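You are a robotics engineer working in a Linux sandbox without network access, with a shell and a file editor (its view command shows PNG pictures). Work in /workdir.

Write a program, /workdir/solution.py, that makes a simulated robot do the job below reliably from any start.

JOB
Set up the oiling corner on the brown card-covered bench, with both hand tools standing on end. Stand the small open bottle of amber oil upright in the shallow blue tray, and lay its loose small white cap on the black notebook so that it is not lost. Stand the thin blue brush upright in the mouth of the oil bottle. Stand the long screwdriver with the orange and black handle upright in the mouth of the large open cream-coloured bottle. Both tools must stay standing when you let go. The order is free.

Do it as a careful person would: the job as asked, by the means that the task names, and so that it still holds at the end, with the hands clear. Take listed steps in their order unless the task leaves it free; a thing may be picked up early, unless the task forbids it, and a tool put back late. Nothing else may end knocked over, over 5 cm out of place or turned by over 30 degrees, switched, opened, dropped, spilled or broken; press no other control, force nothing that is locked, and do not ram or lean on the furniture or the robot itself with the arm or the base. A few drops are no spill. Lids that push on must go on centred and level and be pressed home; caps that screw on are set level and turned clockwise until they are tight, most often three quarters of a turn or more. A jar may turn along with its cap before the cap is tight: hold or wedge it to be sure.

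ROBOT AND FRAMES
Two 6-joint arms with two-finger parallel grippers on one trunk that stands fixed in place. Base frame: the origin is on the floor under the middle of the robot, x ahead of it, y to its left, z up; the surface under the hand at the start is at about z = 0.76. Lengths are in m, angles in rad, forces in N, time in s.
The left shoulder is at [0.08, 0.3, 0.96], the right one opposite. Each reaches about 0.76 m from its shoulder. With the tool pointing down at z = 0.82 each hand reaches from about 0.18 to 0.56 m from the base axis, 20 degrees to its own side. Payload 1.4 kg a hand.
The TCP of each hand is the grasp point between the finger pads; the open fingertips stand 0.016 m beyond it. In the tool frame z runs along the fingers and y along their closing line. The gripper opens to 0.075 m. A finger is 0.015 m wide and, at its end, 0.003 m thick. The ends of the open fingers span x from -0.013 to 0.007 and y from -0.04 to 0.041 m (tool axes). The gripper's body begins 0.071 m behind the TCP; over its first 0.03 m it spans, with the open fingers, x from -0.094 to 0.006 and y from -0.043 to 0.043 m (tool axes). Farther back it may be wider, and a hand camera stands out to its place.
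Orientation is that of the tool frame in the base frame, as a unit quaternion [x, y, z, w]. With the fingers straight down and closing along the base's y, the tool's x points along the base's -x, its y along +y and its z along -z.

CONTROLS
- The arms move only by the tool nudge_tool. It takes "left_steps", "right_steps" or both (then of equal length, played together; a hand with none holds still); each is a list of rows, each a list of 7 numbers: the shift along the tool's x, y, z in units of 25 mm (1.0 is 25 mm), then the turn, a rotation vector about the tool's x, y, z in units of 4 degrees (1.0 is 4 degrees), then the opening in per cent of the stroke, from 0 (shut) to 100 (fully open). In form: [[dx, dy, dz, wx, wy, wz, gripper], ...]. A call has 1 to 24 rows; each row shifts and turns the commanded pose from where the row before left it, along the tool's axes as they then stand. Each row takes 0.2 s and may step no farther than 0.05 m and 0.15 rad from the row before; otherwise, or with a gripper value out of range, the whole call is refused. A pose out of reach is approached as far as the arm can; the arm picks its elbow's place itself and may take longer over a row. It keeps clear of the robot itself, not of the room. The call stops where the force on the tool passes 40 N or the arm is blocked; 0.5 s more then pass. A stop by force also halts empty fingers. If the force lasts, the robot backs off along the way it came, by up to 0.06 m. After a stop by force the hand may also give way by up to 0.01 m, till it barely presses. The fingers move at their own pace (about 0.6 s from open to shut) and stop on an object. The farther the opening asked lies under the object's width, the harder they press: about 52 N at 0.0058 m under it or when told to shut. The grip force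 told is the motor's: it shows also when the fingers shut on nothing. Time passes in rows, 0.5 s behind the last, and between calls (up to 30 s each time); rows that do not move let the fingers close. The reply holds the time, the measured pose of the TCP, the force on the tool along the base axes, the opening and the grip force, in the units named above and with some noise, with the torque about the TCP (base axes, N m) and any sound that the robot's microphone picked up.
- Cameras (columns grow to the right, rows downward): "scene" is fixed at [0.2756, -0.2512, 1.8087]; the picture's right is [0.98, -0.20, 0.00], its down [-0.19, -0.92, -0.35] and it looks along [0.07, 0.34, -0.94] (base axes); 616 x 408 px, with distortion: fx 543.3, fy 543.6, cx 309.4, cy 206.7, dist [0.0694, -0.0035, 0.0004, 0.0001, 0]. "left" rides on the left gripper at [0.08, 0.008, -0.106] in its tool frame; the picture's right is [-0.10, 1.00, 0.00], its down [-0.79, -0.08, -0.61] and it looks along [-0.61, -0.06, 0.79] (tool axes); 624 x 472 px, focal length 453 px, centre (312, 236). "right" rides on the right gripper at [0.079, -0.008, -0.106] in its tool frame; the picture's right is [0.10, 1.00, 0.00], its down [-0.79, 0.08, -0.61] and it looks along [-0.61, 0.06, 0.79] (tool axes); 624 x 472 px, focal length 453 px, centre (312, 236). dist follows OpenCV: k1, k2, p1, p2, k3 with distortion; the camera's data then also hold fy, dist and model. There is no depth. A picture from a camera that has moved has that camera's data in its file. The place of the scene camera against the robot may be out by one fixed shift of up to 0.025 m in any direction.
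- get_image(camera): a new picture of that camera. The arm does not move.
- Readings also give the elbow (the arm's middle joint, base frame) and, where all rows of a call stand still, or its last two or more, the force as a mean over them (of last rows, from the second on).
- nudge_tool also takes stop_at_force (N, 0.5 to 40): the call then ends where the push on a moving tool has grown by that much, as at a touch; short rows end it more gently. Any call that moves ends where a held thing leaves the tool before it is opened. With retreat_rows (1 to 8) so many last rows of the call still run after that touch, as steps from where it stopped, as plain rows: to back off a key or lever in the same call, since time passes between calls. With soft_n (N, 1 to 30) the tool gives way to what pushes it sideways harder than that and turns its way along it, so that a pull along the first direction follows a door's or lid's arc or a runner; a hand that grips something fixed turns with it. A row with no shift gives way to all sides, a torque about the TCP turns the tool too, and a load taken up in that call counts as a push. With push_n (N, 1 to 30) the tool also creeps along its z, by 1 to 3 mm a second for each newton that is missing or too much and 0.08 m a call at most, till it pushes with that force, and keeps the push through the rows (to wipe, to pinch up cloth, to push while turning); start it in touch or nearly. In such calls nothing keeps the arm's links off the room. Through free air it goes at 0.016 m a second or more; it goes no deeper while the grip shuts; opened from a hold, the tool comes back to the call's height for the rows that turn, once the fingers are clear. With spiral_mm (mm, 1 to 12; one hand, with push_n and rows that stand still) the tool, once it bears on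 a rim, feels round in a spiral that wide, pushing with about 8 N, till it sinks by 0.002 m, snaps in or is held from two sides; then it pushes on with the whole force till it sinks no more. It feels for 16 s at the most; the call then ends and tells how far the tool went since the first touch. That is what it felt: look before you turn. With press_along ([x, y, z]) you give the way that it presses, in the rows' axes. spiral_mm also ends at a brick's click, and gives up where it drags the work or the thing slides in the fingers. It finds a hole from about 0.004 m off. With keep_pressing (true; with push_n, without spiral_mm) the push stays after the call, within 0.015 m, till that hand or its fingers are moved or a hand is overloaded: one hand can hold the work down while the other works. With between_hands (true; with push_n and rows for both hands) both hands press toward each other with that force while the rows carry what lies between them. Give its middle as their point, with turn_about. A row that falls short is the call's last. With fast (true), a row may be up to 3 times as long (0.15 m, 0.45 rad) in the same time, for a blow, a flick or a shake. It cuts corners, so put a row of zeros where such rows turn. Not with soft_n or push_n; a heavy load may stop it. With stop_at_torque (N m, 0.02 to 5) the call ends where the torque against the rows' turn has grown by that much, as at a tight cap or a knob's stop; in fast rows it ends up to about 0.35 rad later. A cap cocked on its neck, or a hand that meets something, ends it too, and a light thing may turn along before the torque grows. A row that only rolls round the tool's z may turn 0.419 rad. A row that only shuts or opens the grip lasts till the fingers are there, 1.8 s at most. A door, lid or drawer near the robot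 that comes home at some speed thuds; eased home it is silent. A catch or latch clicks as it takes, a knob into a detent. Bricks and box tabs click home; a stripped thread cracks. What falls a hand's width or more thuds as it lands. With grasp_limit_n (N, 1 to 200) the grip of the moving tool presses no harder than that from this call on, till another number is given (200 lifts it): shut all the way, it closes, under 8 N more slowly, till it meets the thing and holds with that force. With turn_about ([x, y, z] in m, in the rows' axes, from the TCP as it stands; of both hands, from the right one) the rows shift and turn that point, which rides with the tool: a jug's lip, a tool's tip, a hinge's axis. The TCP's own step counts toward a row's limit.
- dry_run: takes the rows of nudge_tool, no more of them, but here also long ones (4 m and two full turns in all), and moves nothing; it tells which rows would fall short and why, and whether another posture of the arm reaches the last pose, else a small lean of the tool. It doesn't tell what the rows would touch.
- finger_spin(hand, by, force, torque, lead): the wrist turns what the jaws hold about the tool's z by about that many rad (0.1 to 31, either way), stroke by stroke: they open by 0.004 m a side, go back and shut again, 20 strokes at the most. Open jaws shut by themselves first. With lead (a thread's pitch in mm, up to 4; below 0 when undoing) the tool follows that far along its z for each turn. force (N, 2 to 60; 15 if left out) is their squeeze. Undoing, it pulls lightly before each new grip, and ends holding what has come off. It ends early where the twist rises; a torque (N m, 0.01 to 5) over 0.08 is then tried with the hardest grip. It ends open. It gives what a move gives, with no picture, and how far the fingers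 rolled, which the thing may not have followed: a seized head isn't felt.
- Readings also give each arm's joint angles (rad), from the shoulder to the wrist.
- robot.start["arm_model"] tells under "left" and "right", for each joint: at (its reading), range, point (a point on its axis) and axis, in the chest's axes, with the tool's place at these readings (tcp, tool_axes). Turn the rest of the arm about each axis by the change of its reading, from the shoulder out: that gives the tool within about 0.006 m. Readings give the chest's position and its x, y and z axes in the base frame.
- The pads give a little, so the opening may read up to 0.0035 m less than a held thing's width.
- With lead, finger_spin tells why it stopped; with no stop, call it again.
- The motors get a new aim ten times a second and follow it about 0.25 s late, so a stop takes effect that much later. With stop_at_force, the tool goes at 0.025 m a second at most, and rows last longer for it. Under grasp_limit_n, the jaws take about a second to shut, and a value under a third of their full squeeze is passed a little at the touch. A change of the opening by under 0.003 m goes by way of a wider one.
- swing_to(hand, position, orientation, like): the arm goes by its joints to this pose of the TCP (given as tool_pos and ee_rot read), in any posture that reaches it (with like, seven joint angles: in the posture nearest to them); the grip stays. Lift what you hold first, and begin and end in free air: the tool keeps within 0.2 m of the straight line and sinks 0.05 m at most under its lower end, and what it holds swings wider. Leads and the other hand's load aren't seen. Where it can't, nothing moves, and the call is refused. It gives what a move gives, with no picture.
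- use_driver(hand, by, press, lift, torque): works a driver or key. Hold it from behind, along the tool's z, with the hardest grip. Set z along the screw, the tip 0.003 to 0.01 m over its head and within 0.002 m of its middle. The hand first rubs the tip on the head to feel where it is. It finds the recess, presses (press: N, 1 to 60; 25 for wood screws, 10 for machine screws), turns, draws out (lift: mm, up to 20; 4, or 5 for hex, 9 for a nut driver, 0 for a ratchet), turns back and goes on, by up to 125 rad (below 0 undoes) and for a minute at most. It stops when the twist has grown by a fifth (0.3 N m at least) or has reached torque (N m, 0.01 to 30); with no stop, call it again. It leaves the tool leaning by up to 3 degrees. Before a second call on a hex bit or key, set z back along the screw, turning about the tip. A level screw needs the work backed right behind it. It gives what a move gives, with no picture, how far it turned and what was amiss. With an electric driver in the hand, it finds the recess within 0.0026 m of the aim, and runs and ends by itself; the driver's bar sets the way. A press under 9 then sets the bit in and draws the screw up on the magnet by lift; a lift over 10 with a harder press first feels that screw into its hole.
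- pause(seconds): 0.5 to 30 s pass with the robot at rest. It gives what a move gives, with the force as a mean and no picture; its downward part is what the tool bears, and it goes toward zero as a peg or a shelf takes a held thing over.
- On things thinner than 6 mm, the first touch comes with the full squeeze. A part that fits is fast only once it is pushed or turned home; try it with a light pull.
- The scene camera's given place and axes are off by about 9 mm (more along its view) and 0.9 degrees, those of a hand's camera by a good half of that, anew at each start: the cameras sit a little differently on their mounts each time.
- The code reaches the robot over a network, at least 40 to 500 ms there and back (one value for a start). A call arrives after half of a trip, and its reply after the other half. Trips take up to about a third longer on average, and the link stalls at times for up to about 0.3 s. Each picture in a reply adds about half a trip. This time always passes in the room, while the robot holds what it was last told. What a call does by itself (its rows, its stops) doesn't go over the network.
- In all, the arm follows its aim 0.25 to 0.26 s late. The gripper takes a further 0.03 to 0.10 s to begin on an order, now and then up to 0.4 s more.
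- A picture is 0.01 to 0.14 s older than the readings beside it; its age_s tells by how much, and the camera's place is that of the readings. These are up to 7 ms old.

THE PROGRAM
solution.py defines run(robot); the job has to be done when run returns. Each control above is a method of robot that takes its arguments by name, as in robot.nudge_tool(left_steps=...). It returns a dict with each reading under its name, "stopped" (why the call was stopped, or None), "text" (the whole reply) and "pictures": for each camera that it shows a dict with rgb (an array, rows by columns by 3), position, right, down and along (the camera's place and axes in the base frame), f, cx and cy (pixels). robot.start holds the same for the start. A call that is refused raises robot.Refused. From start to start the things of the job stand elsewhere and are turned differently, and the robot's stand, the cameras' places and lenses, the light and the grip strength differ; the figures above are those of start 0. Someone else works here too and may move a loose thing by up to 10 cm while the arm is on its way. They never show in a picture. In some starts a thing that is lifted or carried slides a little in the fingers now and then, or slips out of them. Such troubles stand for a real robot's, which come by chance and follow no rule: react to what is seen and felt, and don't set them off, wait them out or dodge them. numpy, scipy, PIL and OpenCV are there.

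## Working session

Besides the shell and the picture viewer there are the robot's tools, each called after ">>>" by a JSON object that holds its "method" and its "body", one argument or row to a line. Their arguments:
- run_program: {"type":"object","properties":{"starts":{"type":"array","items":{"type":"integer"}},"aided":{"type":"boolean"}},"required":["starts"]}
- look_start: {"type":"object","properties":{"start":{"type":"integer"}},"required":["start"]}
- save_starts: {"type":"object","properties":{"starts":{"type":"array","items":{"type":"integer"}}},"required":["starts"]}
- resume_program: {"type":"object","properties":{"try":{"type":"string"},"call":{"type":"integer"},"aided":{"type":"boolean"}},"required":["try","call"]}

Start 0 reads:
time: 0.0
left_tool_pos: [0.3973, 0.3005, 0.8854]
left_ee_rot: [0.001, 1.0, -0.003, 0.001]
left_ft_force: [0.6, 0.5, -0.4]
left_wrist_torque: [0.01, -0.01, -0.02]
left_width: 0.075
left_gripper_force: 0.0
left_joint angles: [-0.003, 0.466, 0.0, 1.628, 1.047, 1.566, -0.005]
left_elbow: [0.1979, 0.3011, 1.196]
right_tool_pos: [0.3992, -0.2978, 0.8846]
right_ee_rot: [-0.004, 1.0, 0.004, 0.005]
right_ft_force: [0.5, -0.2, 0.0]
right_wrist_torque: [0.01, 0.0, -0.01]
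right_width: 0.075
right_gripper_force: 0.0
right_joint angles: [0.003, 0.468, 0.0, 1.627, 1.037, 1.564, -0.005]
right_elbow: [0.1991, -0.2987, 1.196]
chest position: [-0.0001, -0.0, 0.96]
chest axes: [[1.0, 0.0, 0.0], [0.0, 1.0, 0.0], [0.0, 0.0, 1.0]]
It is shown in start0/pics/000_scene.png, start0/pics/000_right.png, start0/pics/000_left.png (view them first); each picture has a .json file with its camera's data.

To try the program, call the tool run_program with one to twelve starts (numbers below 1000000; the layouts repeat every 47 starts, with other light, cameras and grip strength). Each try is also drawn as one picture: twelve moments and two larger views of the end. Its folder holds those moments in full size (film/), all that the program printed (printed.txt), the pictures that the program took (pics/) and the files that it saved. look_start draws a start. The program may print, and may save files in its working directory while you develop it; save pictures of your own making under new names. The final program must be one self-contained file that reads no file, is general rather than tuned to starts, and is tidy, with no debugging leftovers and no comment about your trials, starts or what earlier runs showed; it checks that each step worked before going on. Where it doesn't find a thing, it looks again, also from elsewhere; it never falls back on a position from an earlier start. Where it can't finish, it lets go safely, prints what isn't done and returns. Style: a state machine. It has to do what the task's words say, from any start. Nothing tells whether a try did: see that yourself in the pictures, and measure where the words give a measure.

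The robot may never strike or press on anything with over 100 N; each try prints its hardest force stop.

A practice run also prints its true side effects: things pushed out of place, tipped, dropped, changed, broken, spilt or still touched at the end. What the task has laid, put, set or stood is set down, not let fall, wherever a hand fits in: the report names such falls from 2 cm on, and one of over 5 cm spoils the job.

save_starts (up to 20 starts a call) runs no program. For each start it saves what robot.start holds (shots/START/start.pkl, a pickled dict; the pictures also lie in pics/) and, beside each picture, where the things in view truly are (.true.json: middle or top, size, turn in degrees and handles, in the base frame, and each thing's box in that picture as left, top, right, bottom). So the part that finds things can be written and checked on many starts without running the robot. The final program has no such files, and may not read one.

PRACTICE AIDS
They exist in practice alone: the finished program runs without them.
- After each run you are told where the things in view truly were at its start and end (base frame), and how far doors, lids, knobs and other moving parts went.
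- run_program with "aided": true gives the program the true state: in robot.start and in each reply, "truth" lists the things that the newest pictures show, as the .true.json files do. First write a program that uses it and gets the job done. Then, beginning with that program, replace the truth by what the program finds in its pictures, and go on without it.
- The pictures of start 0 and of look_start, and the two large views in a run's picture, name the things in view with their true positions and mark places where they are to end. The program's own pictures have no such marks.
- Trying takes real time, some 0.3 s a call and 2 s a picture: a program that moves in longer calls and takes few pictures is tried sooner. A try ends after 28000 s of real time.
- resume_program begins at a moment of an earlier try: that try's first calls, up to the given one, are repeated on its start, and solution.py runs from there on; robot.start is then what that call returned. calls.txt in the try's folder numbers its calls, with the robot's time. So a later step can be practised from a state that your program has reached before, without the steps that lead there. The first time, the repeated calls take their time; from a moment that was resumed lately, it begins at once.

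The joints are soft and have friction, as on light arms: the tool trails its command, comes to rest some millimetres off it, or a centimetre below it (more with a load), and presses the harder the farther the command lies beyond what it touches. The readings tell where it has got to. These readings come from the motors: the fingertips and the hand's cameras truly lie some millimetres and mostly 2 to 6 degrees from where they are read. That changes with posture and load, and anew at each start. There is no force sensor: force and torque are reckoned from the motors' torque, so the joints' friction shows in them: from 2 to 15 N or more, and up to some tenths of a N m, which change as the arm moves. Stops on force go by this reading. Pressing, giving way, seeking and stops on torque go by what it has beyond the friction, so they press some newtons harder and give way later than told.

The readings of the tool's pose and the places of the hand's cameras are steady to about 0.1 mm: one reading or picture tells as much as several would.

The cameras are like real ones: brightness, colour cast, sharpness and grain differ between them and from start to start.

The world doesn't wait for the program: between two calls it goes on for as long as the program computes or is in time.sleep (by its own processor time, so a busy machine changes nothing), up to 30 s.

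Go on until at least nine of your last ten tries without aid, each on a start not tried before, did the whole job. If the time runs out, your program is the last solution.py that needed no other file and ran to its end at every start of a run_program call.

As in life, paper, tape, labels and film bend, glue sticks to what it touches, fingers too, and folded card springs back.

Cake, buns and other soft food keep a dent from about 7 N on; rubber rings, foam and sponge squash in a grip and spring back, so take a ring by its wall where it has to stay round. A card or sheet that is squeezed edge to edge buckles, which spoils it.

```bash
cd /workdir; ls -laR . | head -50; cat start0/pics/*.json; nproc; free -g; python3 -c "import numpy, scipy, cv2, PIL, sys; print(sys.version, numpy.__version__, scipy.__version__, cv2.__version__, PIL.__version__)"; pip list 2>/dev/null
```

```text
.:
total 16
drwxr-xr-x  4 agent agent 4096 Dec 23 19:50 .
drwxr-xr-x 22 root  root  4096 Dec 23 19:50 ..
drwxr-xr-x  2 agent agent 4096 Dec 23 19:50 pics
drwxr-xr-x  3 agent agent 4096 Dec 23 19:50 start0

./pics:
total 8
drwxr-xr-x 2 agent agent 4096 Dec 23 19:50 .
drwxr-xr-x 4 agent agent 4096 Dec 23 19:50 ..

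./start0:
total 12
drwxr-xr-x 3 agent agent 4096 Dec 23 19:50 .
drwxr-xr-x 4 agent agent 4096 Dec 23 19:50 ..
drwxr-xr-x 2 agent agent 4096 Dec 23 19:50 pics

./start0/pics:
total 1144
drwxr-xr-x 2 agent agent   4096 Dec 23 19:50 .
drwxr-xr-x 3 agent agent   4096 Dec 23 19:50 ..
-rw-r--r-- 1 agent agent    200 Jan  1  1970 000_left.json
-rw-r--r-- 1 agent agent 367766 Jan  1  1970 000_left.png
-rw-r--r-- 1 agent agent    197 Jan  1  1970 000_right.json
-rw-r--r-- 1 agent agent 368699 Jan  1  1970 000_right.png
-rw-r--r-- 1 agent agent    276 Jan  1  1970 000_scene.json
-rw-r--r-- 1 agent agent 408832 Jan  1  1970 000_scene.png
{"position": [0.3183, 0.3084, 0.9917], "right": [0.0982, 0.9951, -0.0068], "down": [0.7863, -0.0734, 0.6135], "along": [0.6101, -0.0657, -0.7897], "f": 452.9, "cx": 312.0, "cy": 236.0, "age_s": 0.111}{"position": [0.3182, -0.3073, 0.9904], "right": [-0.107, 0.9942, 0.005], "down": [0.7809, 0.0809, 0.6195], "along": [0.6155, 0.0701, -0.7851], "f": 452.9, "cx": 312.0, "cy": 236.0, "age_s": 0.112}{"position": [0.2756, -0.2512, 1.8087], "right": [0.9794, -0.2017, 0.0], "down": [-0.1891, -0.9182, -0.3481], "along": [0.0702, 0.341, -0.9375], "f": 543.3, "cx": 309.4, "cy": 206.7, "fy": 543.6, "dist": [0.0694, -0.0035, 0.0004, 0.0001, 0], "model": "radial", "age_s": 0.102}2
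               total        used        free      shared  buff/cache   available
Mem:               3           0           3           0           0           3
Swap:              0           0           0
3.13.15 (main, Aug  5 2026, 12:25:43) [GCC 15.3.0] 2.3.5 1.16.1 4.12.0 12.3.0
```

View /workdir/start0/pics/000_scene.png

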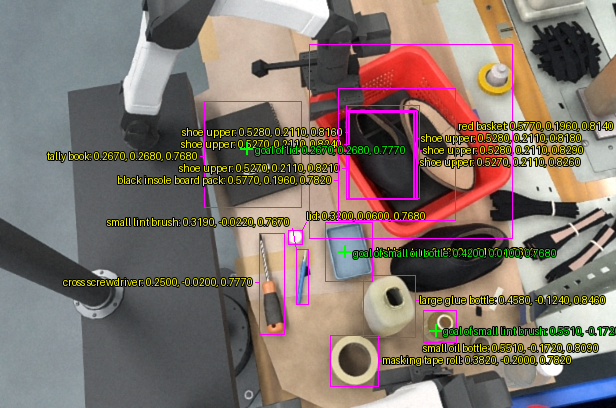

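View /workdir/start0/pics/000_right.png

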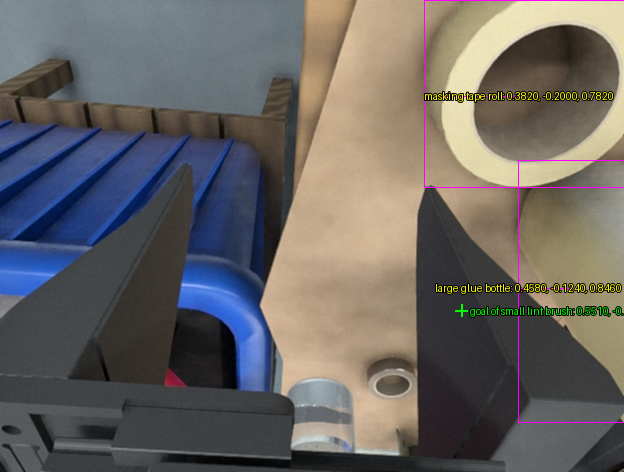

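View /workdir/start0/pics/000_left.png

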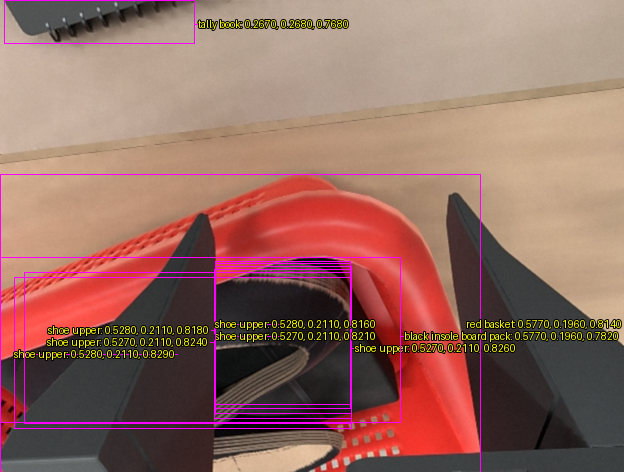

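>>> {"method": "save_starts", "body": {
  "starts": [0,1,2,3,4,5,6,7,8,9,10,11,12,13,14,15,16,17,18,19]
}}

```text
shots/0: start.pkl, pics/000_scene.true.json, pics/000_right.true.json, pics/000_left.true.json
shots/1: start.pkl, pics/000_scene.true.json, pics/000_right.true.json, pics/000_left.true.json
shots/2: start.pkl, pics/000_scene.true.json, pics/000_right.true.json, pics/000_left.true.json
shots/3: start.pkl, pics/000_scene.true.json, pics/000_right.true.json, pics/000_left.true.json
shots/4: start.pkl, pics/000_scene.true.json, pics/000_right.true.json, pics/000_left.true.json
shots/5: start.pkl, pics/000_scene.true.json, pics/000_right.true.json, pics/000_left.true.json
shots/6: start.pkl, pics/000_scene.true.json, pics/000_right.true.json, pics/000_left.true.json
shots/7: start.pkl, pics/000_scene.true.json, pics/000_right.true.json, pics/000_left.true.json
shots/8: start.pkl, pics/000_scene.true.json, pics/000_right.true.json, pics/000_left.true.json
shots/9: start.pkl, pics/000_scene.true.json, pics/000_right.true.json, pics/000_left.true.json
shots/10: start.pkl, pics/000_scene.true.json, pics/000_right.true.json, pics/000_left.true.json
shots/11: start.pkl, pics/000_scene.true.json, pics/000_right.true.json, pics/000_left.true.json
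shots/12: start.pkl, pics/000_scene.true.json, pics/000_right.true.json, pics/000_left.true.json
shots/13: start.pkl, pics/000_scene.true.json, pics/000_right.true.json, pics/000_left.true.json
shots/14: start.pkl, pics/000_scene.true.json, pics/000_right.true.json, pics/000_left.true.json
shots/15: start.pkl, pics/000_scene.true.json, pics/000_right.true.json, pics/000_left.true.json
shots/16: start.pkl, pics/000_scene.true.json, pics/000_right.true.json, pics/000_left.true.json
shots/17: start.pkl, pics/000_scene.true.json, pics/000_right.true.json, pics/000_left.true.json
shots/18: start.pkl, pics/000_scene.true.json, pics/000_right.true.json, pics/000_left.true.json
shots/19: start.pkl, pics/000_scene.true.json, pics/000_right.true.json, pics/000_left.true.json
```

>>> {"method": "look_start", "body": {
  "start": 1
}}

```text
time: 0.0
left_tool_pos: [0.3987, 0.2997, 0.8846]
left_ee_rot: [0.004, 1.0, 0.004, 0.004]
left_ft_force: [-0.5, -0.2, 0.4]
left_wrist_torque: [-0.04, -0.03, 0.0]
left_width: 0.075
left_gripper_force: 0.0
left_joint angles: [0.005, 0.468, 0.0, 1.627, 1.04, 1.58, -0.003]
left_elbow: [0.1988, 0.299, 1.196]
right_tool_pos: [0.3993, -0.3003, 0.8848]
right_ee_rot: [-0.001, 1.0, 0.004, 0.004]
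right_ft_force: [-0.4, 0.7, -1.0]
right_wrist_torque: [0.06, 0.0, -0.01]
right_width: 0.075
right_gripper_force: 0.0
right_joint angles: [-0.005, 0.466, 0.0, 1.627, 1.04, 1.562, -0.007]
right_elbow: [0.1989, -0.3011, 1.1962]
chest position: [-0.0, -0.0, 0.9601]
chest axes: [[1.0, 0.0, 0.0], [0.0, 1.0, 0.0], [0.0, 0.0, 1.0]]
pictures: runs/002_start1/pics/000_scene.png, runs/002_start1/pics/000_right.png, runs/002_start1/pics/000_left.png
```

```bash
cd /workdir; ls -R shots/0 runs; python3 -m json.tool shots/0/pics/000_scene.true.json | head -400 | tr -d '\n ' | sed 's/},{/}\n{/g'; echo; python3 -c "
import pickle
d=pickle.load(open('shots/0/start.pkl','rb'))
for k,v in d.items():
    if k=='pictures':
        for c,p in v.items(): print(c,{a:(b if a!='rgb' else b.shape) for a,b in p.items()})
    else: print(k,repr(v))
"
```

```text
runs:
002_start1

runs/002_start1:
pics

runs/002_start1/pics:
000_left.json
000_left.png
000_right.json
000_right.png
000_scene.json
000_scene.png

shots/0:
pics
start.pkl

shots/0/pics:
000_left.json
000_left.png
000_left.true.json
000_right.json
000_right.png
000_right.true.json
000_scene.json
000_scene.png
000_scene.true.json
{"time_s":0.0,"things":[{"name":"smalloilbottle","centre":[0.551,-0.172,0.809],"size":[0.052,0.052,0.098],"yaw":-110.0,"tilt":0,"foot_top_z":[0.76,0.858],"box":[423,310,456,342]}
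{"name":"bobbintray","centre":[0.42,0.01,0.769],"size":[0.11,0.075,0.016],"yaw":90.0,"tilt":0,"foot_top_z":[0.761,0.777],"box":[325,222,372,281]}
{"name":"smalllintbrush","centre":[0.319,-0.022,0.767],"size":[0.111,0.009,0.009],"yaw":71.0,"tilt":2,"foot_top_z":[0.76,0.774],"box":[296,249,308,304]}
{"name":"crossscrewdriver","centre":[0.25,-0.02,0.777],"size":[0.204,0.034,0.031],"yaw":90.0,"tilt":2,"foot_top_z":[0.759,0.795],"handles":[[0.25,-0.077,0.775]],"box":[259,233,284,334]}
{"name":"largegluebottle","centre":[0.458,-0.124,0.846],"size":[0.088,0.07,0.172],"yaw":98.0,"tilt":0,"foot_top_z":[0.76,0.932],"box":[363,275,415,337]}
{"name":"lid","centre":[0.32,0.06,0.768],"size":[0.028,0.028,0.014],"yaw":90.0,"tilt":0,"foot_top_z":[0.761,0.775],"box":[288,230,302,244]}
{"name":"tallybook","centre":[0.267,0.268,0.768],"size":[0.155,0.21,0.013],"yaw":-172.0,"tilt":0,"foot_top_z":[0.761,0.774],"box":[204,101,301,207]}
{"name":"maskingtaperoll","centre":[0.382,-0.2,0.782],"size":[0.086,0.086,0.045],"yaw":90.0,"tilt":0,"foot_top_z":[0.76,0.805],"box":[330,335,378,386]}
{"name":"shoeupper","centre":[0.528,0.211,0.829],"corners":[[0.478,0.288,0.814],[0.548,0.088,0.811],[0.583,0.099,0.811],[0.522,0.303,0.813]],"top_z":0.849,"own_corners":[[0.536,0.293,0.813],[0.472,0.272,0.814],[0.517,0.112,0.813],[0.594,0.137,0.811]],"lies_open":1.0,"box":[346,105,419,198]}
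{"name":"shoeupper","centre":[0.527,0.211,0.826],"corners":[[0.478,0.288,0.81],[0.548,0.088,0.809],[0.576,0.088,0.808],[0.522,0.303,0.811]],"top_z":0.846,"own_corners":[[0.536,0.293,0.811],[0.472,0.272,0.81],[0.517,0.112,0.81],[0.593,0.137,0.809]],"lies_open":1.0,"box":[346,110,416,198]}
{"name":"shoeupper","centre":[0.527,0.211,0.824],"corners":[[0.478,0.289,0.808],[0.548,0.088,0.806],[0.576,0.088,0.806],[0.522,0.303,0.808]],"top_z":0.844,"own_corners":[[0.536,0.293,0.807],[0.472,0.272,0.808],[0.517,0.112,0.807],[0.593,0.137,0.807]],"lies_open":1.0,"box":[348,111,414,199]}
{"name":"shoeupper","centre":[0.527,0.211,0.821],"corners":[[0.478,
stopped None
text 'time: 0.0\nleft_tool_pos: [0.3973, 0.3005, 0.8854]\nleft_ee_rot: [0.001, 1.0, -0.003, 0.001]\nleft_ft_force: [0.6, 0.5, -0.4]\nleft_wrist_torque: [0.01, -0.01, -0.02]\nleft_width: 0.075\nleft_gripper_force: 0.0\nleft_joint angles: [-0.003, 0.466, 0.0, 1.628, 1.047, 1.566, -0.005]\nleft_elbow: [0.1979, 0.3011, 1.196]\nright_tool_pos: [0.3992, -0.2978, 0.8846]\nright_ee_rot: [-0.004, 1.0, 0.004, 0.005]\nright_ft_force: [0.5, -0.2, 0.0]\nright_wrist_torque: [0.01, 0.0, -0.01]\nright_width: 0.075\nright_gripper_force: 0.0\nright_joint angles: [0.003, 0.468, 0.0, 1.627, 1.037, 1.564, -0.005]\nright_elbow: [0.1991, -0.2987, 1.196]\nchest position: [-0.0001, -0.0, 0.96]\nchest axes: [[1.0, 0.0, 0.0], [0.0, 1.0, 0.0], [0.0, 0.0, 1.0]]'
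time 0.0
left_tool_pos [0.3973, 0.3005, 0.8854]
left_ee_rot [0.001, 1.0, -0.003, 0.001]
left_ft_force [0.6, 0.5, -0.4]
left_wrist_torque [0.01, -0.01, -0.02]
left_width 0.075
left_gripper_force 0.0
left_joint angles [-0.003, 0.466, 0.0, 1.628, 1.047, 1.566, -0.005]
left_elbow [0.1979, 0.3011, 1.196]
right_tool_pos [0.3992, -0.2978, 0.8846]
right_ee_rot [-0.004, 1.0, 0.004, 0.005]
right_ft_force [0.5, -0.2, 0.0]
right_wrist_torque [0.01, 0.0, -0.01]
right_width 0.075
right_gripper_force 0.0
right_joint angles [0.003, 0.468, 0.0, 1.627, 1.037, 1.564, -0.005]
right_elbow [0.1991, -0.2987, 1.196]
chest position [-0.0001, -0.0, 0.96]
chest axes [[1.0, 0.0, 0.0], [0.0, 1.0, 0.0], [0.0, 0.0, 1.0]]
scene {'position': array([ 0.2756, -0.2512,  1.8087]), 'right': array([ 0.9794, -0.2017,  0.    ]), 'down': array([-0.1891, -0.9182, -0.3481]), 'along': array([ 0.0702,  0.341 , -0.9375]), 'f': 543.3, 'cx': 309.4, 'cy': 206.7, 'fy': 543.6, 'dist': array([ 0.0694, -0.0035,  0.0004,  0.0001,  0.    ]), 'model': 'radial', 'age_s': 0.102, 'rgb': (408, 616, 3)}
right {'position': array([ 0.3182, -0.3073,  0.9904]), 'right': array([-0.107 ,  0.9942,  0.005 ]), 'down': array([0.7809, 0.0809, 0.6195]), 'along': array([ 0.6155,  0.0701, -0.7851]), 'f': 452.9, 'cx': 312.0, 'cy': 236.0, 'age_s': 0.112, 'rgb': (472, 624, 3)}
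left {'position': array([0.3183, 0.3084, 0.9917]), 'right': array([ 0.0982,  0.9951, -0.0068]), 'down': array([ 0.7863, -0.0734,  0.6135]), 'along': array([ 0.6101, -0.0657, -0.7897]), 'f': 452.9, 'cx': 312.0, 'cy': 236.0, 'age_s': 0.111, 'rgb': (472, 624, 3)}
arm_model {'left': {'at': [-0.00384, 0.46513, 0.0, 1.62752, 1.04685, 1.56469, -0.00506], 'range': [[-2.58309, 3.01942], [-1.53589, 2.05949], [0.0, 0.0], [0.03491, 3.05433], [-1.53589, 1.53589], [0.03491, 3.10669], [-2.05949, 2.05949]], 'point': [[0.06, 0.3, -0.0409], [0.08, 0.3001, 0.0], [0.08, 0.3001, 0.0], [0.1984, 0.3005, 0.2359], [0.4407, 0.3014, 0.1658], [0.4804, 0.3016, 0.0919], [0.4409, 0.3012, 0.0565]], 'axis': [[0.0, 0.0, -1.0], [-0.0038, 1.0, 0.0], [0.0, 0.0, 0.0], [-0.0038, 1.0, 0.0], [-0.0038, 1.0, 0.0], [1.0, 0.0038, 0.0019], [-0.002, 0.0061, 1.0]], 'slides': [False, False, False, False, False, False, False], 'tcp': [0.3972, 0.3005, -0.0746], 'tool_axes': [[-1.0, 0.0013, -0.002], [0.0013, 1.0, -0.0061], [0.002, -0.0061, -1.0]]}, 'right': {'at': [0.00419, 0.46688, 0.0, 1.62752, 1.03742, 1.56416, -0.00454], 'range': [[-2.58309, 3.01942], [-1.53589, 2.05949], [0.0, 0.0], [0.03491, 3.05433], [-1.53589, 1.53589], [0.03491, 3.10669], [-2.05949, 2.05949]], 'point': [[0.06, -0.3, -0.0409], [0.08, -0.2999, 0.0], [0.08, -0.2999, 0.0], [0.1988, -0.2994, 0.2357], [0.441, -0.2984, 0.1652], [0.4812, -0.2983, 0.0916], [0.4421, -0.2982, 0.0559]], 'axis': [[0.0, 0.0, 1.0], [-0.0041, 1.0, 0.0], [0.0, 0.0, 0.0], [-0.0041, 1.0, 0.0], [-0.0041, 1.0, 0.0], [-0.9999, -0.0041, -0.0098], [0.0097, 0.0067, -0.9999]], 'slides': [False, False, False, False, False, False, False], 'tcp': [0.3994, -0.2977, -0.0755], 'tool_axes': [[-0.9999, -0.0087, -0.0098], [-0.0088, 0.9999, 0.0066], [0.0097, 0.0067, -0.9999]]}}
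```

>>> {"method": "save_starts", "body": {
  "starts": [20,21,22,23,24,25,26,27,28,29,30,31,32,33,34,35,36,37,38,39]
}}

```text
shots/20: start.pkl, pics/000_scene.true.json, pics/000_right.true.json, pics/000_left.true.json
shots/21: start.pkl, pics/000_scene.true.json, pics/000_right.true.json, pics/000_left.true.json
shots/22: start.pkl, pics/000_scene.true.json, pics/000_right.true.json, pics/000_left.true.json
shots/23: start.pkl, pics/000_scene.true.json, pics/000_right.true.json, pics/000_left.true.json
shots/24: start.pkl, pics/000_scene.true.json, pics/000_right.true.json, pics/000_left.true.json
shots/25: start.pkl, pics/000_scene.true.json, pics/000_right.true.json, pics/000_left.true.json
shots/26: start.pkl, pics/000_scene.true.json, pics/000_right.true.json, pics/000_left.true.json
shots/27: start.pkl, pics/000_scene.true.json, pics/000_right.true.json, pics/000_left.true.json
shots/28: start.pkl, pics/000_scene.true.json, pics/000_right.true.json, pics/000_left.true.json
shots/29: start.pkl, pics/000_scene.true.json, pics/000_right.true.json, pics/000_left.true.json
shots/30: start.pkl, pics/000_scene.true.json, pics/000_right.true.json, pics/000_left.true.json
shots/31: start.pkl, pics/000_scene.true.json, pics/000_right.true.json, pics/000_left.true.json
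shots/32: start.pkl, pics/000_scene.true.json, pics/000_right.true.json, pics/000_left.true.json
shots/33: start.pkl, pics/000_scene.true.json, pics/000_right.true.json, pics/000_left.true.json
shots/34: start.pkl, pics/000_scene.true.json, pics/000_right.true.json, pics/000_left.true.json
shots/35: start.pkl, pics/000_scene.true.json, pics/000_right.true.json, pics/000_left.true.json
shots/36: start.pkl, pics/000_scene.true.json, pics/000_right.true.json, pics/000_left.true.json
shots/37: start.pkl, pics/000_scene.true.json, pics/000_right.true.json, pics/000_left.true.json
shots/38: start.pkl, pics/000_scene.true.json, pics/000_right.true.json, pics/000_left.true.json
start 39: the simulator could not run this start; take another
```

```bash
cd /workdir; mkdir -p tools viz; cat > tools/layouts.py <<'E'
import json,glob,pickle,numpy as np
names=['small oil bottle','bobbin tray','small lint brush','cross screwdriver','large glue bottle','lid','tally book','masking tape roll','red basket']
for s in range(39):
    t=json.load(open(f'shots/{s}/pics/000_scene.true.json'))['things']
    d=pickle.load(open(f'shots/{s}/start.pkl','rb'))
    out=[]
    for n in names:
        c=[x for x in t if x['name']==n]
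        out.append('%5.2f %5.2f %4d'%(c[0]['centre'][0],c[0]['centre'][1],c[0]['yaw']) if c else ' '*16)
    print('%2d'%s,' | '.join(out))
print(set(x['name'] for s in range(39) for x in json.load(open(f'shots/{s}/pics/000_scene.true.json'))['things']))
for n in names:
    print(n,set((tuple(x['size']),tuple(x['foot_top_z'])) for s in range(39) for x in json.load(open(f'shots/{s}/pics/000_scene.true.json'))['things'] if x['name']==n))
for s in range(0,39,3):
    d=pickle.load(open(f'shots/{s}/start.pkl','rb'))
    p=d['pictures']['scene']
    print(s,p['position'],p['along'],p['f'],p['rgb'].shape,d['pictures']['left']['f'],d['pictures']['left']['rgb'].shape,d['left_tool_pos'],d['chest position'])
E
python3 tools/layouts.py
python3 -c "
from PIL import Image
for k in range(4):
    W=Image.new('RGB',(616*3,408*3))
    for i in range(9):
        W.paste(Image.open(f'shots/{k*9+i}/pics/000_scene.png'),(616*(i%3),408*(i//3)))
    W.save(f'viz/m{k}.png')
Image.open('shots/0/pics/000_scene.png').resize((616*3,408*3),Image.LANCZOS).save('viz/s0.png')
"
```

```text
 0  0.55 -0.17 -110 |  0.42  0.01   90 |  0.32 -0.02   71 |  0.25 -0.02   90 |  0.46 -0.12   98 |  0.32  0.06   90 |  0.27  0.27 -172 |  0.38 -0.20   90 |  0.58  0.20  108
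 1  0.62 -0.14  -13 |  0.47  0.01   90 |  0.40 -0.09 -173 |  0.29 -0.09  -89 |  0.51 -0.12   98 |  0.37  0.06   90 |  0.29  0.26 -166 |  0.43 -0.20   90 |  0.63  0.20  108
 2  0.55 -0.19   32 |  0.42  0.01   90 |  0.29 -0.13  107 |  0.24 -0.05  -91 |  0.46 -0.12   98 |  0.32  0.06   90 |  0.26  0.22  -93 |  0.38 -0.20   90 |  0.58  0.20  108
 3  0.56 -0.32 -153 |  0.42 -0.09   90 |  0.31 -0.25  -97 |  0.22 -0.11  -89 |  0.43 -0.20   -2 |  0.32 -0.04   90 |  0.30  0.12  180 |                  |  0.58  0.10  108
 4  0.60 -0.21   96 |  0.42 -0.04   90 |  0.24 -0.18  119 |  0.25 -0.01  107 |  0.46 -0.17   98 |  0.32  0.01   90 |  0.29  0.23   -4 |  0.38 -0.25   90 |  0.58  0.15  108
 5  0.60 -0.23   91 |  0.47 -0.09   90 |  0.35 -0.21  -83 |  0.30 -0.10  -81 |  0.51 -0.22   98 |  0.37 -0.04   90 |  0.33  0.15  167 |  0.43 -0.30   90 |                 
 6  0.58 -0.24   83 |  0.47 -0.04   90 |  0.36 -0.19 -101 |  0.30 -0.07   90 |  0.46 -0.16 -179 |  0.37  0.01   90 |  0.28  0.23 -173 |  0.43 -0.25   90 |  0.63  0.15  108
 7  0.61 -0.14  113 |  0.47  0.01   90 |  0.41 -0.03  -98 |  0.30  0.01  103 |  0.57 -0.23    0 |  0.37  0.06   90 |  0.30  0.25  161 |  0.43 -0.20   90 |  0.63  0.20  108
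 8  0.70 -0.24   90 |  0.52 -0.09   90 |  0.42 -0.14  134 |  0.35 -0.12   90 |  0.60 -0.29   37 |  0.42 -0.04   90 |  0.40  0.12  180 |  0.48 -0.30   90 |  0.68  0.10  108
 9  0.70 -0.15  -19 |  0.52  0.01   90 |  0.46 -0.12   15 |  0.34 -0.07   75 |  0.60 -0.18  106 |  0.42  0.06   90 |  0.36  0.20    3 |  0.48 -0.20   90 |  0.68  0.20  108
10  0.61 -0.26 -121 |  0.47 -0.09   90 |  0.40 -0.22  161 |  0.29 -0.17   78 |  0.51 -0.22   98 |  0.37 -0.04   90 |  0.35  0.12  180 |  0.43 -0.30   90 |                 
11  0.60 -0.29   27 |  0.47 -0.09   90 |  0.38 -0.17  -70 |  0.32 -0.23  -85 |  0.50 -0.20   -4 |  0.37 -0.04   90 |  0.29  0.15 -178 |  0.43 -0.30   90 |                 
12  0.56 -0.26   75 |  0.42 -0.04   90 |  0.29 -0.08  -94 |  0.23 -0.10  -98 |  0.46 -0.17   98 |  0.32  0.01   90 |  0.26  0.24  -88 |  0.38 -0.25   90 |                 
13  0.56 -0.22 -104 |  0.47  0.01   90 |  0.38 -0.04 -126 |  0.29 -0.06   93 |  0.51 -0.12   98 |  0.37  0.06   90 |  0.35  0.22  180 |  0.43 -0.20   90 |  0.63  0.20  108
14  0.65 -0.19   90 |  0.47 -0.04   90 |  0.38 -0.10  -61 |  0.30 -0.07   90 |  0.55 -0.21  -70 |  0.37  0.01   90 |  0.33  0.29  177 |  0.43 -0.25   90 |  0.63  0.15  108
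15  0.61 -0.32  124 |  0.47 -0.04   90 |  0.35 -0.08   98 |  0.27 -0.12  -94 |  0.56 -0.23  -15 |  0.37  0.01   90 |  0.30  0.19  175 |  0.43 -0.25   90 |  0.63  0.15  108
16  0.65 -0.14   90 |  0.47  0.01   90 |  0.37 -0.07  -90 |  0.31 -0.00   82 |  0.55 -0.15    1 |  0.37  0.06   90 |  0.32  0.24  175 |  0.43 -0.20   90 |  0.63  0.20  108
17  0.60 -0.31 -160 |  0.47 -0.09   90 |  0.38 -0.20  -43 |  0.29 -0.18   94 |  0.48 -0.20 -174 |  0.37 -0.04   90 |  0.31  0.17  -93 |  0.43 -0.30   90 |  0.63  0.10  108
18  0.50 -0.34  134 |  0.42 -0.09   90 |  0.34 -0.14  107 |  0.23 -0.15  100 |  0.46 -0.22   98 |  0.32 -0.04   90 |  0.28  0.12    7 |  0.38 -0.30   90 |  0.58  0.10  108
19  0.55 -0.24 -155 |  0.42 -0.09   90 |  0.30 -0.13   73 |  0.24 -0.15   86 |  0.46 -0.22   98 |  0.32 -0.04   90 |  0.30  0.12  180 |  0.38 -0.30   90 |  0.58  0.10  108
20  0.64 -0.30 -143 |  0.52 -0.04   90 |  0.43 -0.08   92 |  0.36 -0.14  -88 |  0.56 -0.17   98 |  0.42  0.01   90 |  0.37  0.20   17 |  0.48 -0.25   90 |  0.68  0.15  108
21  0.63 -0.26  -93 |  0.47 -0.09   90 |  0.44 -0.19  -16 |  0.30 -0.21  108 |  0.54 -0.27  177 |  0.37 -0.04   90 |  0.35  0.12  180 |  0.43 -0.30   90 |  0.63  0.10  108
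22  0.56 -0.33  -98 |  0.42 -0.09   90 |  0.35 -0.18   -4 |  0.24 -0.22  -94 |  0.46 -0.22   98 |  0.32 -0.04   90 |  0.26  0.23 -170 |  0.38 -0.30   90 |  0.58  0.10  108
23  0.56 -0.29  -35 |  0.47 -0.04   90 |  0.41 -0.06   86 |  0.29 -0.10  107 |  0.47 -0.16  180 |  0.37  0.01   90 |  0.33  0.19   -5 |                  |  0.63  0.15  108
24  0.61 -0.14 -105 |  0.47  0.01   90 |  0.38 -0.09   50 |  0.28  0.01   93 |  0.51 -0.12   98 |  0.37  0.06   90 |  0.30  0.27  -91 |  0.43 -0.20   90 |  0.63  0.20  108
25  0.69 -0.19 -125 |  0.52 -0.04   90 |  0.45 -0.13  -86 |  0.38 -0.17  -98 |  0.59 -0.23   -6 |  0.42  0.01   90 |  0.40  0.17  180 |  0.48 -0.25   90 |  0.68  0.15  108
26  0.60 -0.29   32 |  0.47 -0.09   90 |  0.35 -0.28  102 |  0.29 -0.10   78 |  0.51 -0.22   98 |  0.37 -0.04   90 |  0.30  0.18  -92 |  0.43 -0.30   90 |                 
27  0.70 -0.21   -5 |  0.52 -0.04   90 |  0.45 -0.18    1 |  0.35 -0.17   82 |  0.61 -0.25 -114 |  0.42  0.01   90 |  0.36  0.18 -166 |  0.48 -0.25   90 |  0.68  0.15  108
28  0.61 -0.23   84 |  0.47  0.01   90 |  0.35 -0.02  -67 |  0.29 -0.02  -87 |  0.53 -0.19  -91 |  0.37  0.06   90 |  0.35  0.22  180 |  0.43 -0.20   90 |  0.63  0.20  108
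29  0.65 -0.24   90 |  0.47 -0.09   90 |  0.38 -0.16   90 |  0.31 -0.19 -105 |  0.55 -0.28  118 |  0.37 -0.04   90 |  0.31  0.11   -2 |  0.43 -0.30   90 |                 
30  0.60 -0.24  175 |  0.47 -0.04   90 |  0.41 -0.04   89 |  0.32 -0.14  -82 |  0.51 -0.17   98 |  0.37  0.01   90 |  0.31  0.17   79 |  0.43 -0.25   90 |  0.63  0.15  108
31  0.60 -0.30 -128 |  0.47 -0.04   90 |  0.32 -0.15   -9 |  0.29  0.00  109 |  0.51 -0.17   98 |  0.37  0.01   90 |  0.29  0.26 -175 |  0.43 -0.25   90 |  0.63  0.15  108
32  0.62 -0.35  -90 |  0.52 -0.09   90 |  0.44 -0.15   78 |  0.33 -0.12   98 |  0.62 -0.25   -5 |  0.42 -0.04   90 |  0.37  0.14 -175 |  0.48 -0.30   90 |  0.68  0.10  108
33  0.70 -0.14   90 |  0.52  0.01   90 |  0.39 -0.19  118 |  0.35 -0.02   90 |  0.60 -0.20  -55 |  0.42  0.06   90 |  0.36  0.28 -154 |  0.48 -0.20   90 |  0.68  0.20  108
34  0.61 -0.27   54 |  0.47 -0.04   90 |  0.40 -0.08   98 |  0.28 -0.12   78 |  0.51 -0.17   98 |  0.37  0.01   90 |  0.31  0.20    8 |  0.43 -0.25   90 |  0.63  0.15  108
35  0.60 -0.29   -5 |  0.47 -0.09   90 |  0.41 -0.20  -37 |  0.29 -0.11  101 |  0.51 -0.22   98 |  0.37 -0.04   90 |  0.32  0.14 -160 |  0.43 -0.30   90 |  0.63  0.10  108
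36  0.65 -0.14   90 |  0.47  0.01   90 |  0.34  0.03   92 |  0.27 -0.01   89 |  0.55 -0.16  123 |  0.37  0.06   90 |  0.31  0.28  155 |  0.43 -0.20   90 |  0.63  0.20  108
37  0.65 -0.20   -5 |  0.47 -0.04   90 |  0.39 -0.15  -41 |  0.29 -0.06  -80 |  0.55 -0.19   -4 |  0.37  0.01   90 |  0.31  0.19 -169 |  0.43 -0.25   90 |  0.63  0.15  108
38  0.63 -0.24  -72 |  0.47 -0.09   90 |  0.38 -0.18   78 |  0.31 -0.21 -106 |  0.49 -0.20   -4 |  0.37 -0.04   90 |  0.28  0.10    1 |  0.43 -0.30   90 |  0.63  0.10  108
{'lid', 'masking tape roll', 'tally book', 'black insole board pack', 'strap snippet', 'red basket', 'bobbin tray', 'small lint brush', 'small tape roll', 'water bottle', 'small oil bottle', 'large glue bottle', 'cross screwdriver', 'shoe upper'}
small oil bottle {((0.052, 0.052, 0.098), (0.76, 0.858)), ((0.052, 0.052, 0.098), (0.76, 0.859))}
bobbin tray {((0.11, 0.075, 0.016), (0.761, 0.777))}
small lint brush {((0.111, 0.009, 0.009), (0.76, 0.773)), ((0.111, 0.009, 0.009), (0.76, 0.771)), ((0.111, 0.009, 0.009), (0.759, 0.772)), ((0.111, 0.009, 0.009), (0.761, 0.77)), ((0.111, 0.009, 0.009), (0.76, 0.774)), ((0.111, 0.009, 0.009), (0.76, 0.769)), ((0.111, 0.009, 0.009), (0.759, 0.771)), ((0.111, 0.009, 0.009), (0.758, 0.772)), ((0.111, 0.009, 0.009), (0.761, 0.771)), ((0.111, 0.009, 0.009), (0.76, 0.77))}
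cross screwdriver {((0.204, 0.034, 0.031), (0.759, 0.795)), ((0.204, 0.034, 0.031), (0.761, 0.792)), ((0.204, 0.034, 0.031), (0.76, 0.791)), ((0.204, 0.034, 0.031), (0.758, 0.792)), ((0.204, 0.034, 0.031), (0.759, 0.793)), ((0.204, 0.034, 0.031), (0.757, 0.793)), ((0.204, 0.034, 0.031), (0.759, 0.791)), ((0.204, 0.034, 0.031), (0.759, 0.794)), ((0.204, 0.034, 0.031), (0.757, 0.794))}
large glue bottle {((0.088, 0.07, 0.172), (0.76, 0.932))}
lid {((0.028, 0.028, 0.014), (0.761, 0.775)), ((0.033, 0.033, 0.016), (0.937, 0.953))}
tally book {((0.155, 0.21, 0.013), (0.761, 0.774))}
masking tape roll {((0.086, 0.086, 0.045), (0.76, 0.805))}
red basket {((0.36, 0.28, 0.107), (0.761, 0.868))}
0 [ 0.2756 -0.2512  1.8087] [ 0.0702  0.341  -0.9375] 543.3 (408, 616, 3) 452.9 (472, 624, 3) [0.3973, 0.3005, 0.8854] [-0.0001, -0.0, 0.96]
3 [0.2087 0.045  1.8767] [ 0.1642 -0.0595 -0.9846] 383.5 (408, 616, 3) 452.9 (472, 624, 3) [0.3945, 0.2997, 0.8916] [0.0001, -0.0, 0.9602]
6 [0.516  0.044  1.8397] [-0.238  -0.0985 -0.9662] 543.3 (408, 616, 3) 452.9 (472, 624, 3) [0.3937, 0.3023, 0.8912] [0.0, 0.0001, 0.96]
9 [ 0.6261 -0.2543  1.7717] [-0.2421  0.2647 -0.9335] 403.3 (408, 616, 3) 452.9 (472, 624, 3) [0.3964, 0.2972, 0.8851] [-0.0001, 0.0001, 0.9598]
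12 [-0.0155  0.0426  1.8149] [ 0.3771 -0.0254 -0.9258] 423.0 (408, 616, 3) 452.9 (472, 624, 3) [0.3072, 0.2996, 0.8843] [-0.0, 0.0001, 0.9601]
15 [ 0.2752 -0.0543  1.8919] [ 0.0964 -0.0021 -0.9953] 447.3 (408, 616, 3) 452.9 (472, 624, 3) [0.3976, 0.2993, 0.8858] [-0.0, -0.0001, 0.9599]
18 [0.3205 0.1036 1.8583] [-0.0407 -0.2106 -0.9767] 503.4 (408, 616, 3) 452.9 (472, 624, 3) [0.3976, 0.2974, 0.8845] [0.0, 0.0001, 0.9599]
21 [0.2827 0.1808 1.8197] [ 0.1198 -0.2976 -0.9471] 366.1 (408, 616, 3) 452.9 (472, 624, 3) [0.3972, 0.3005, 0.886] [0.0001, -0.0, 0.96]
24 [ 0.2458 -0.1504  1.8326] [ 0.1065  0.1735 -0.9791] 537.5 (408, 616, 3) 452.9 (472, 624, 3) [0.3972, 0.2991, 0.8853] [0.0001, 0.0, 0.9599]
27 [ 0.7271 -0.0925  1.7826] [-0.3321  0.0361 -0.9426] 431.2 (408, 616, 3) 452.9 (472, 624, 3) [0.399, 0.2996, 0.8852] [0.0001, 0.0001, 0.9601]
30 [ 0.1455 -0.0129  1.8241] [ 0.2546 -0.0054 -0.967 ] 427.5 (408, 616, 3) 452.9 (472, 624, 3) [0.3968, 0.2994, 0.8852] [-0.0002, 0.0001, 0.9601]
33 [ 0.1275 -0.1105  1.8212] [ 0.3734  0.161  -0.9136] 543.3 (408, 616, 3) 452.9 (472, 624, 3) [0.3983, 0.3007, 0.8858] [0.0, -0.0001, 0.9599]
36 [ 0.1839 -0.1884  1.8349] [ 0.1809  0.2188 -0.9588] 540.4 (408, 616, 3) 452.9 (472, 624, 3) [0.3983, 0.3001, 0.8853] [-0.0001, -0.0, 0.9601]
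```

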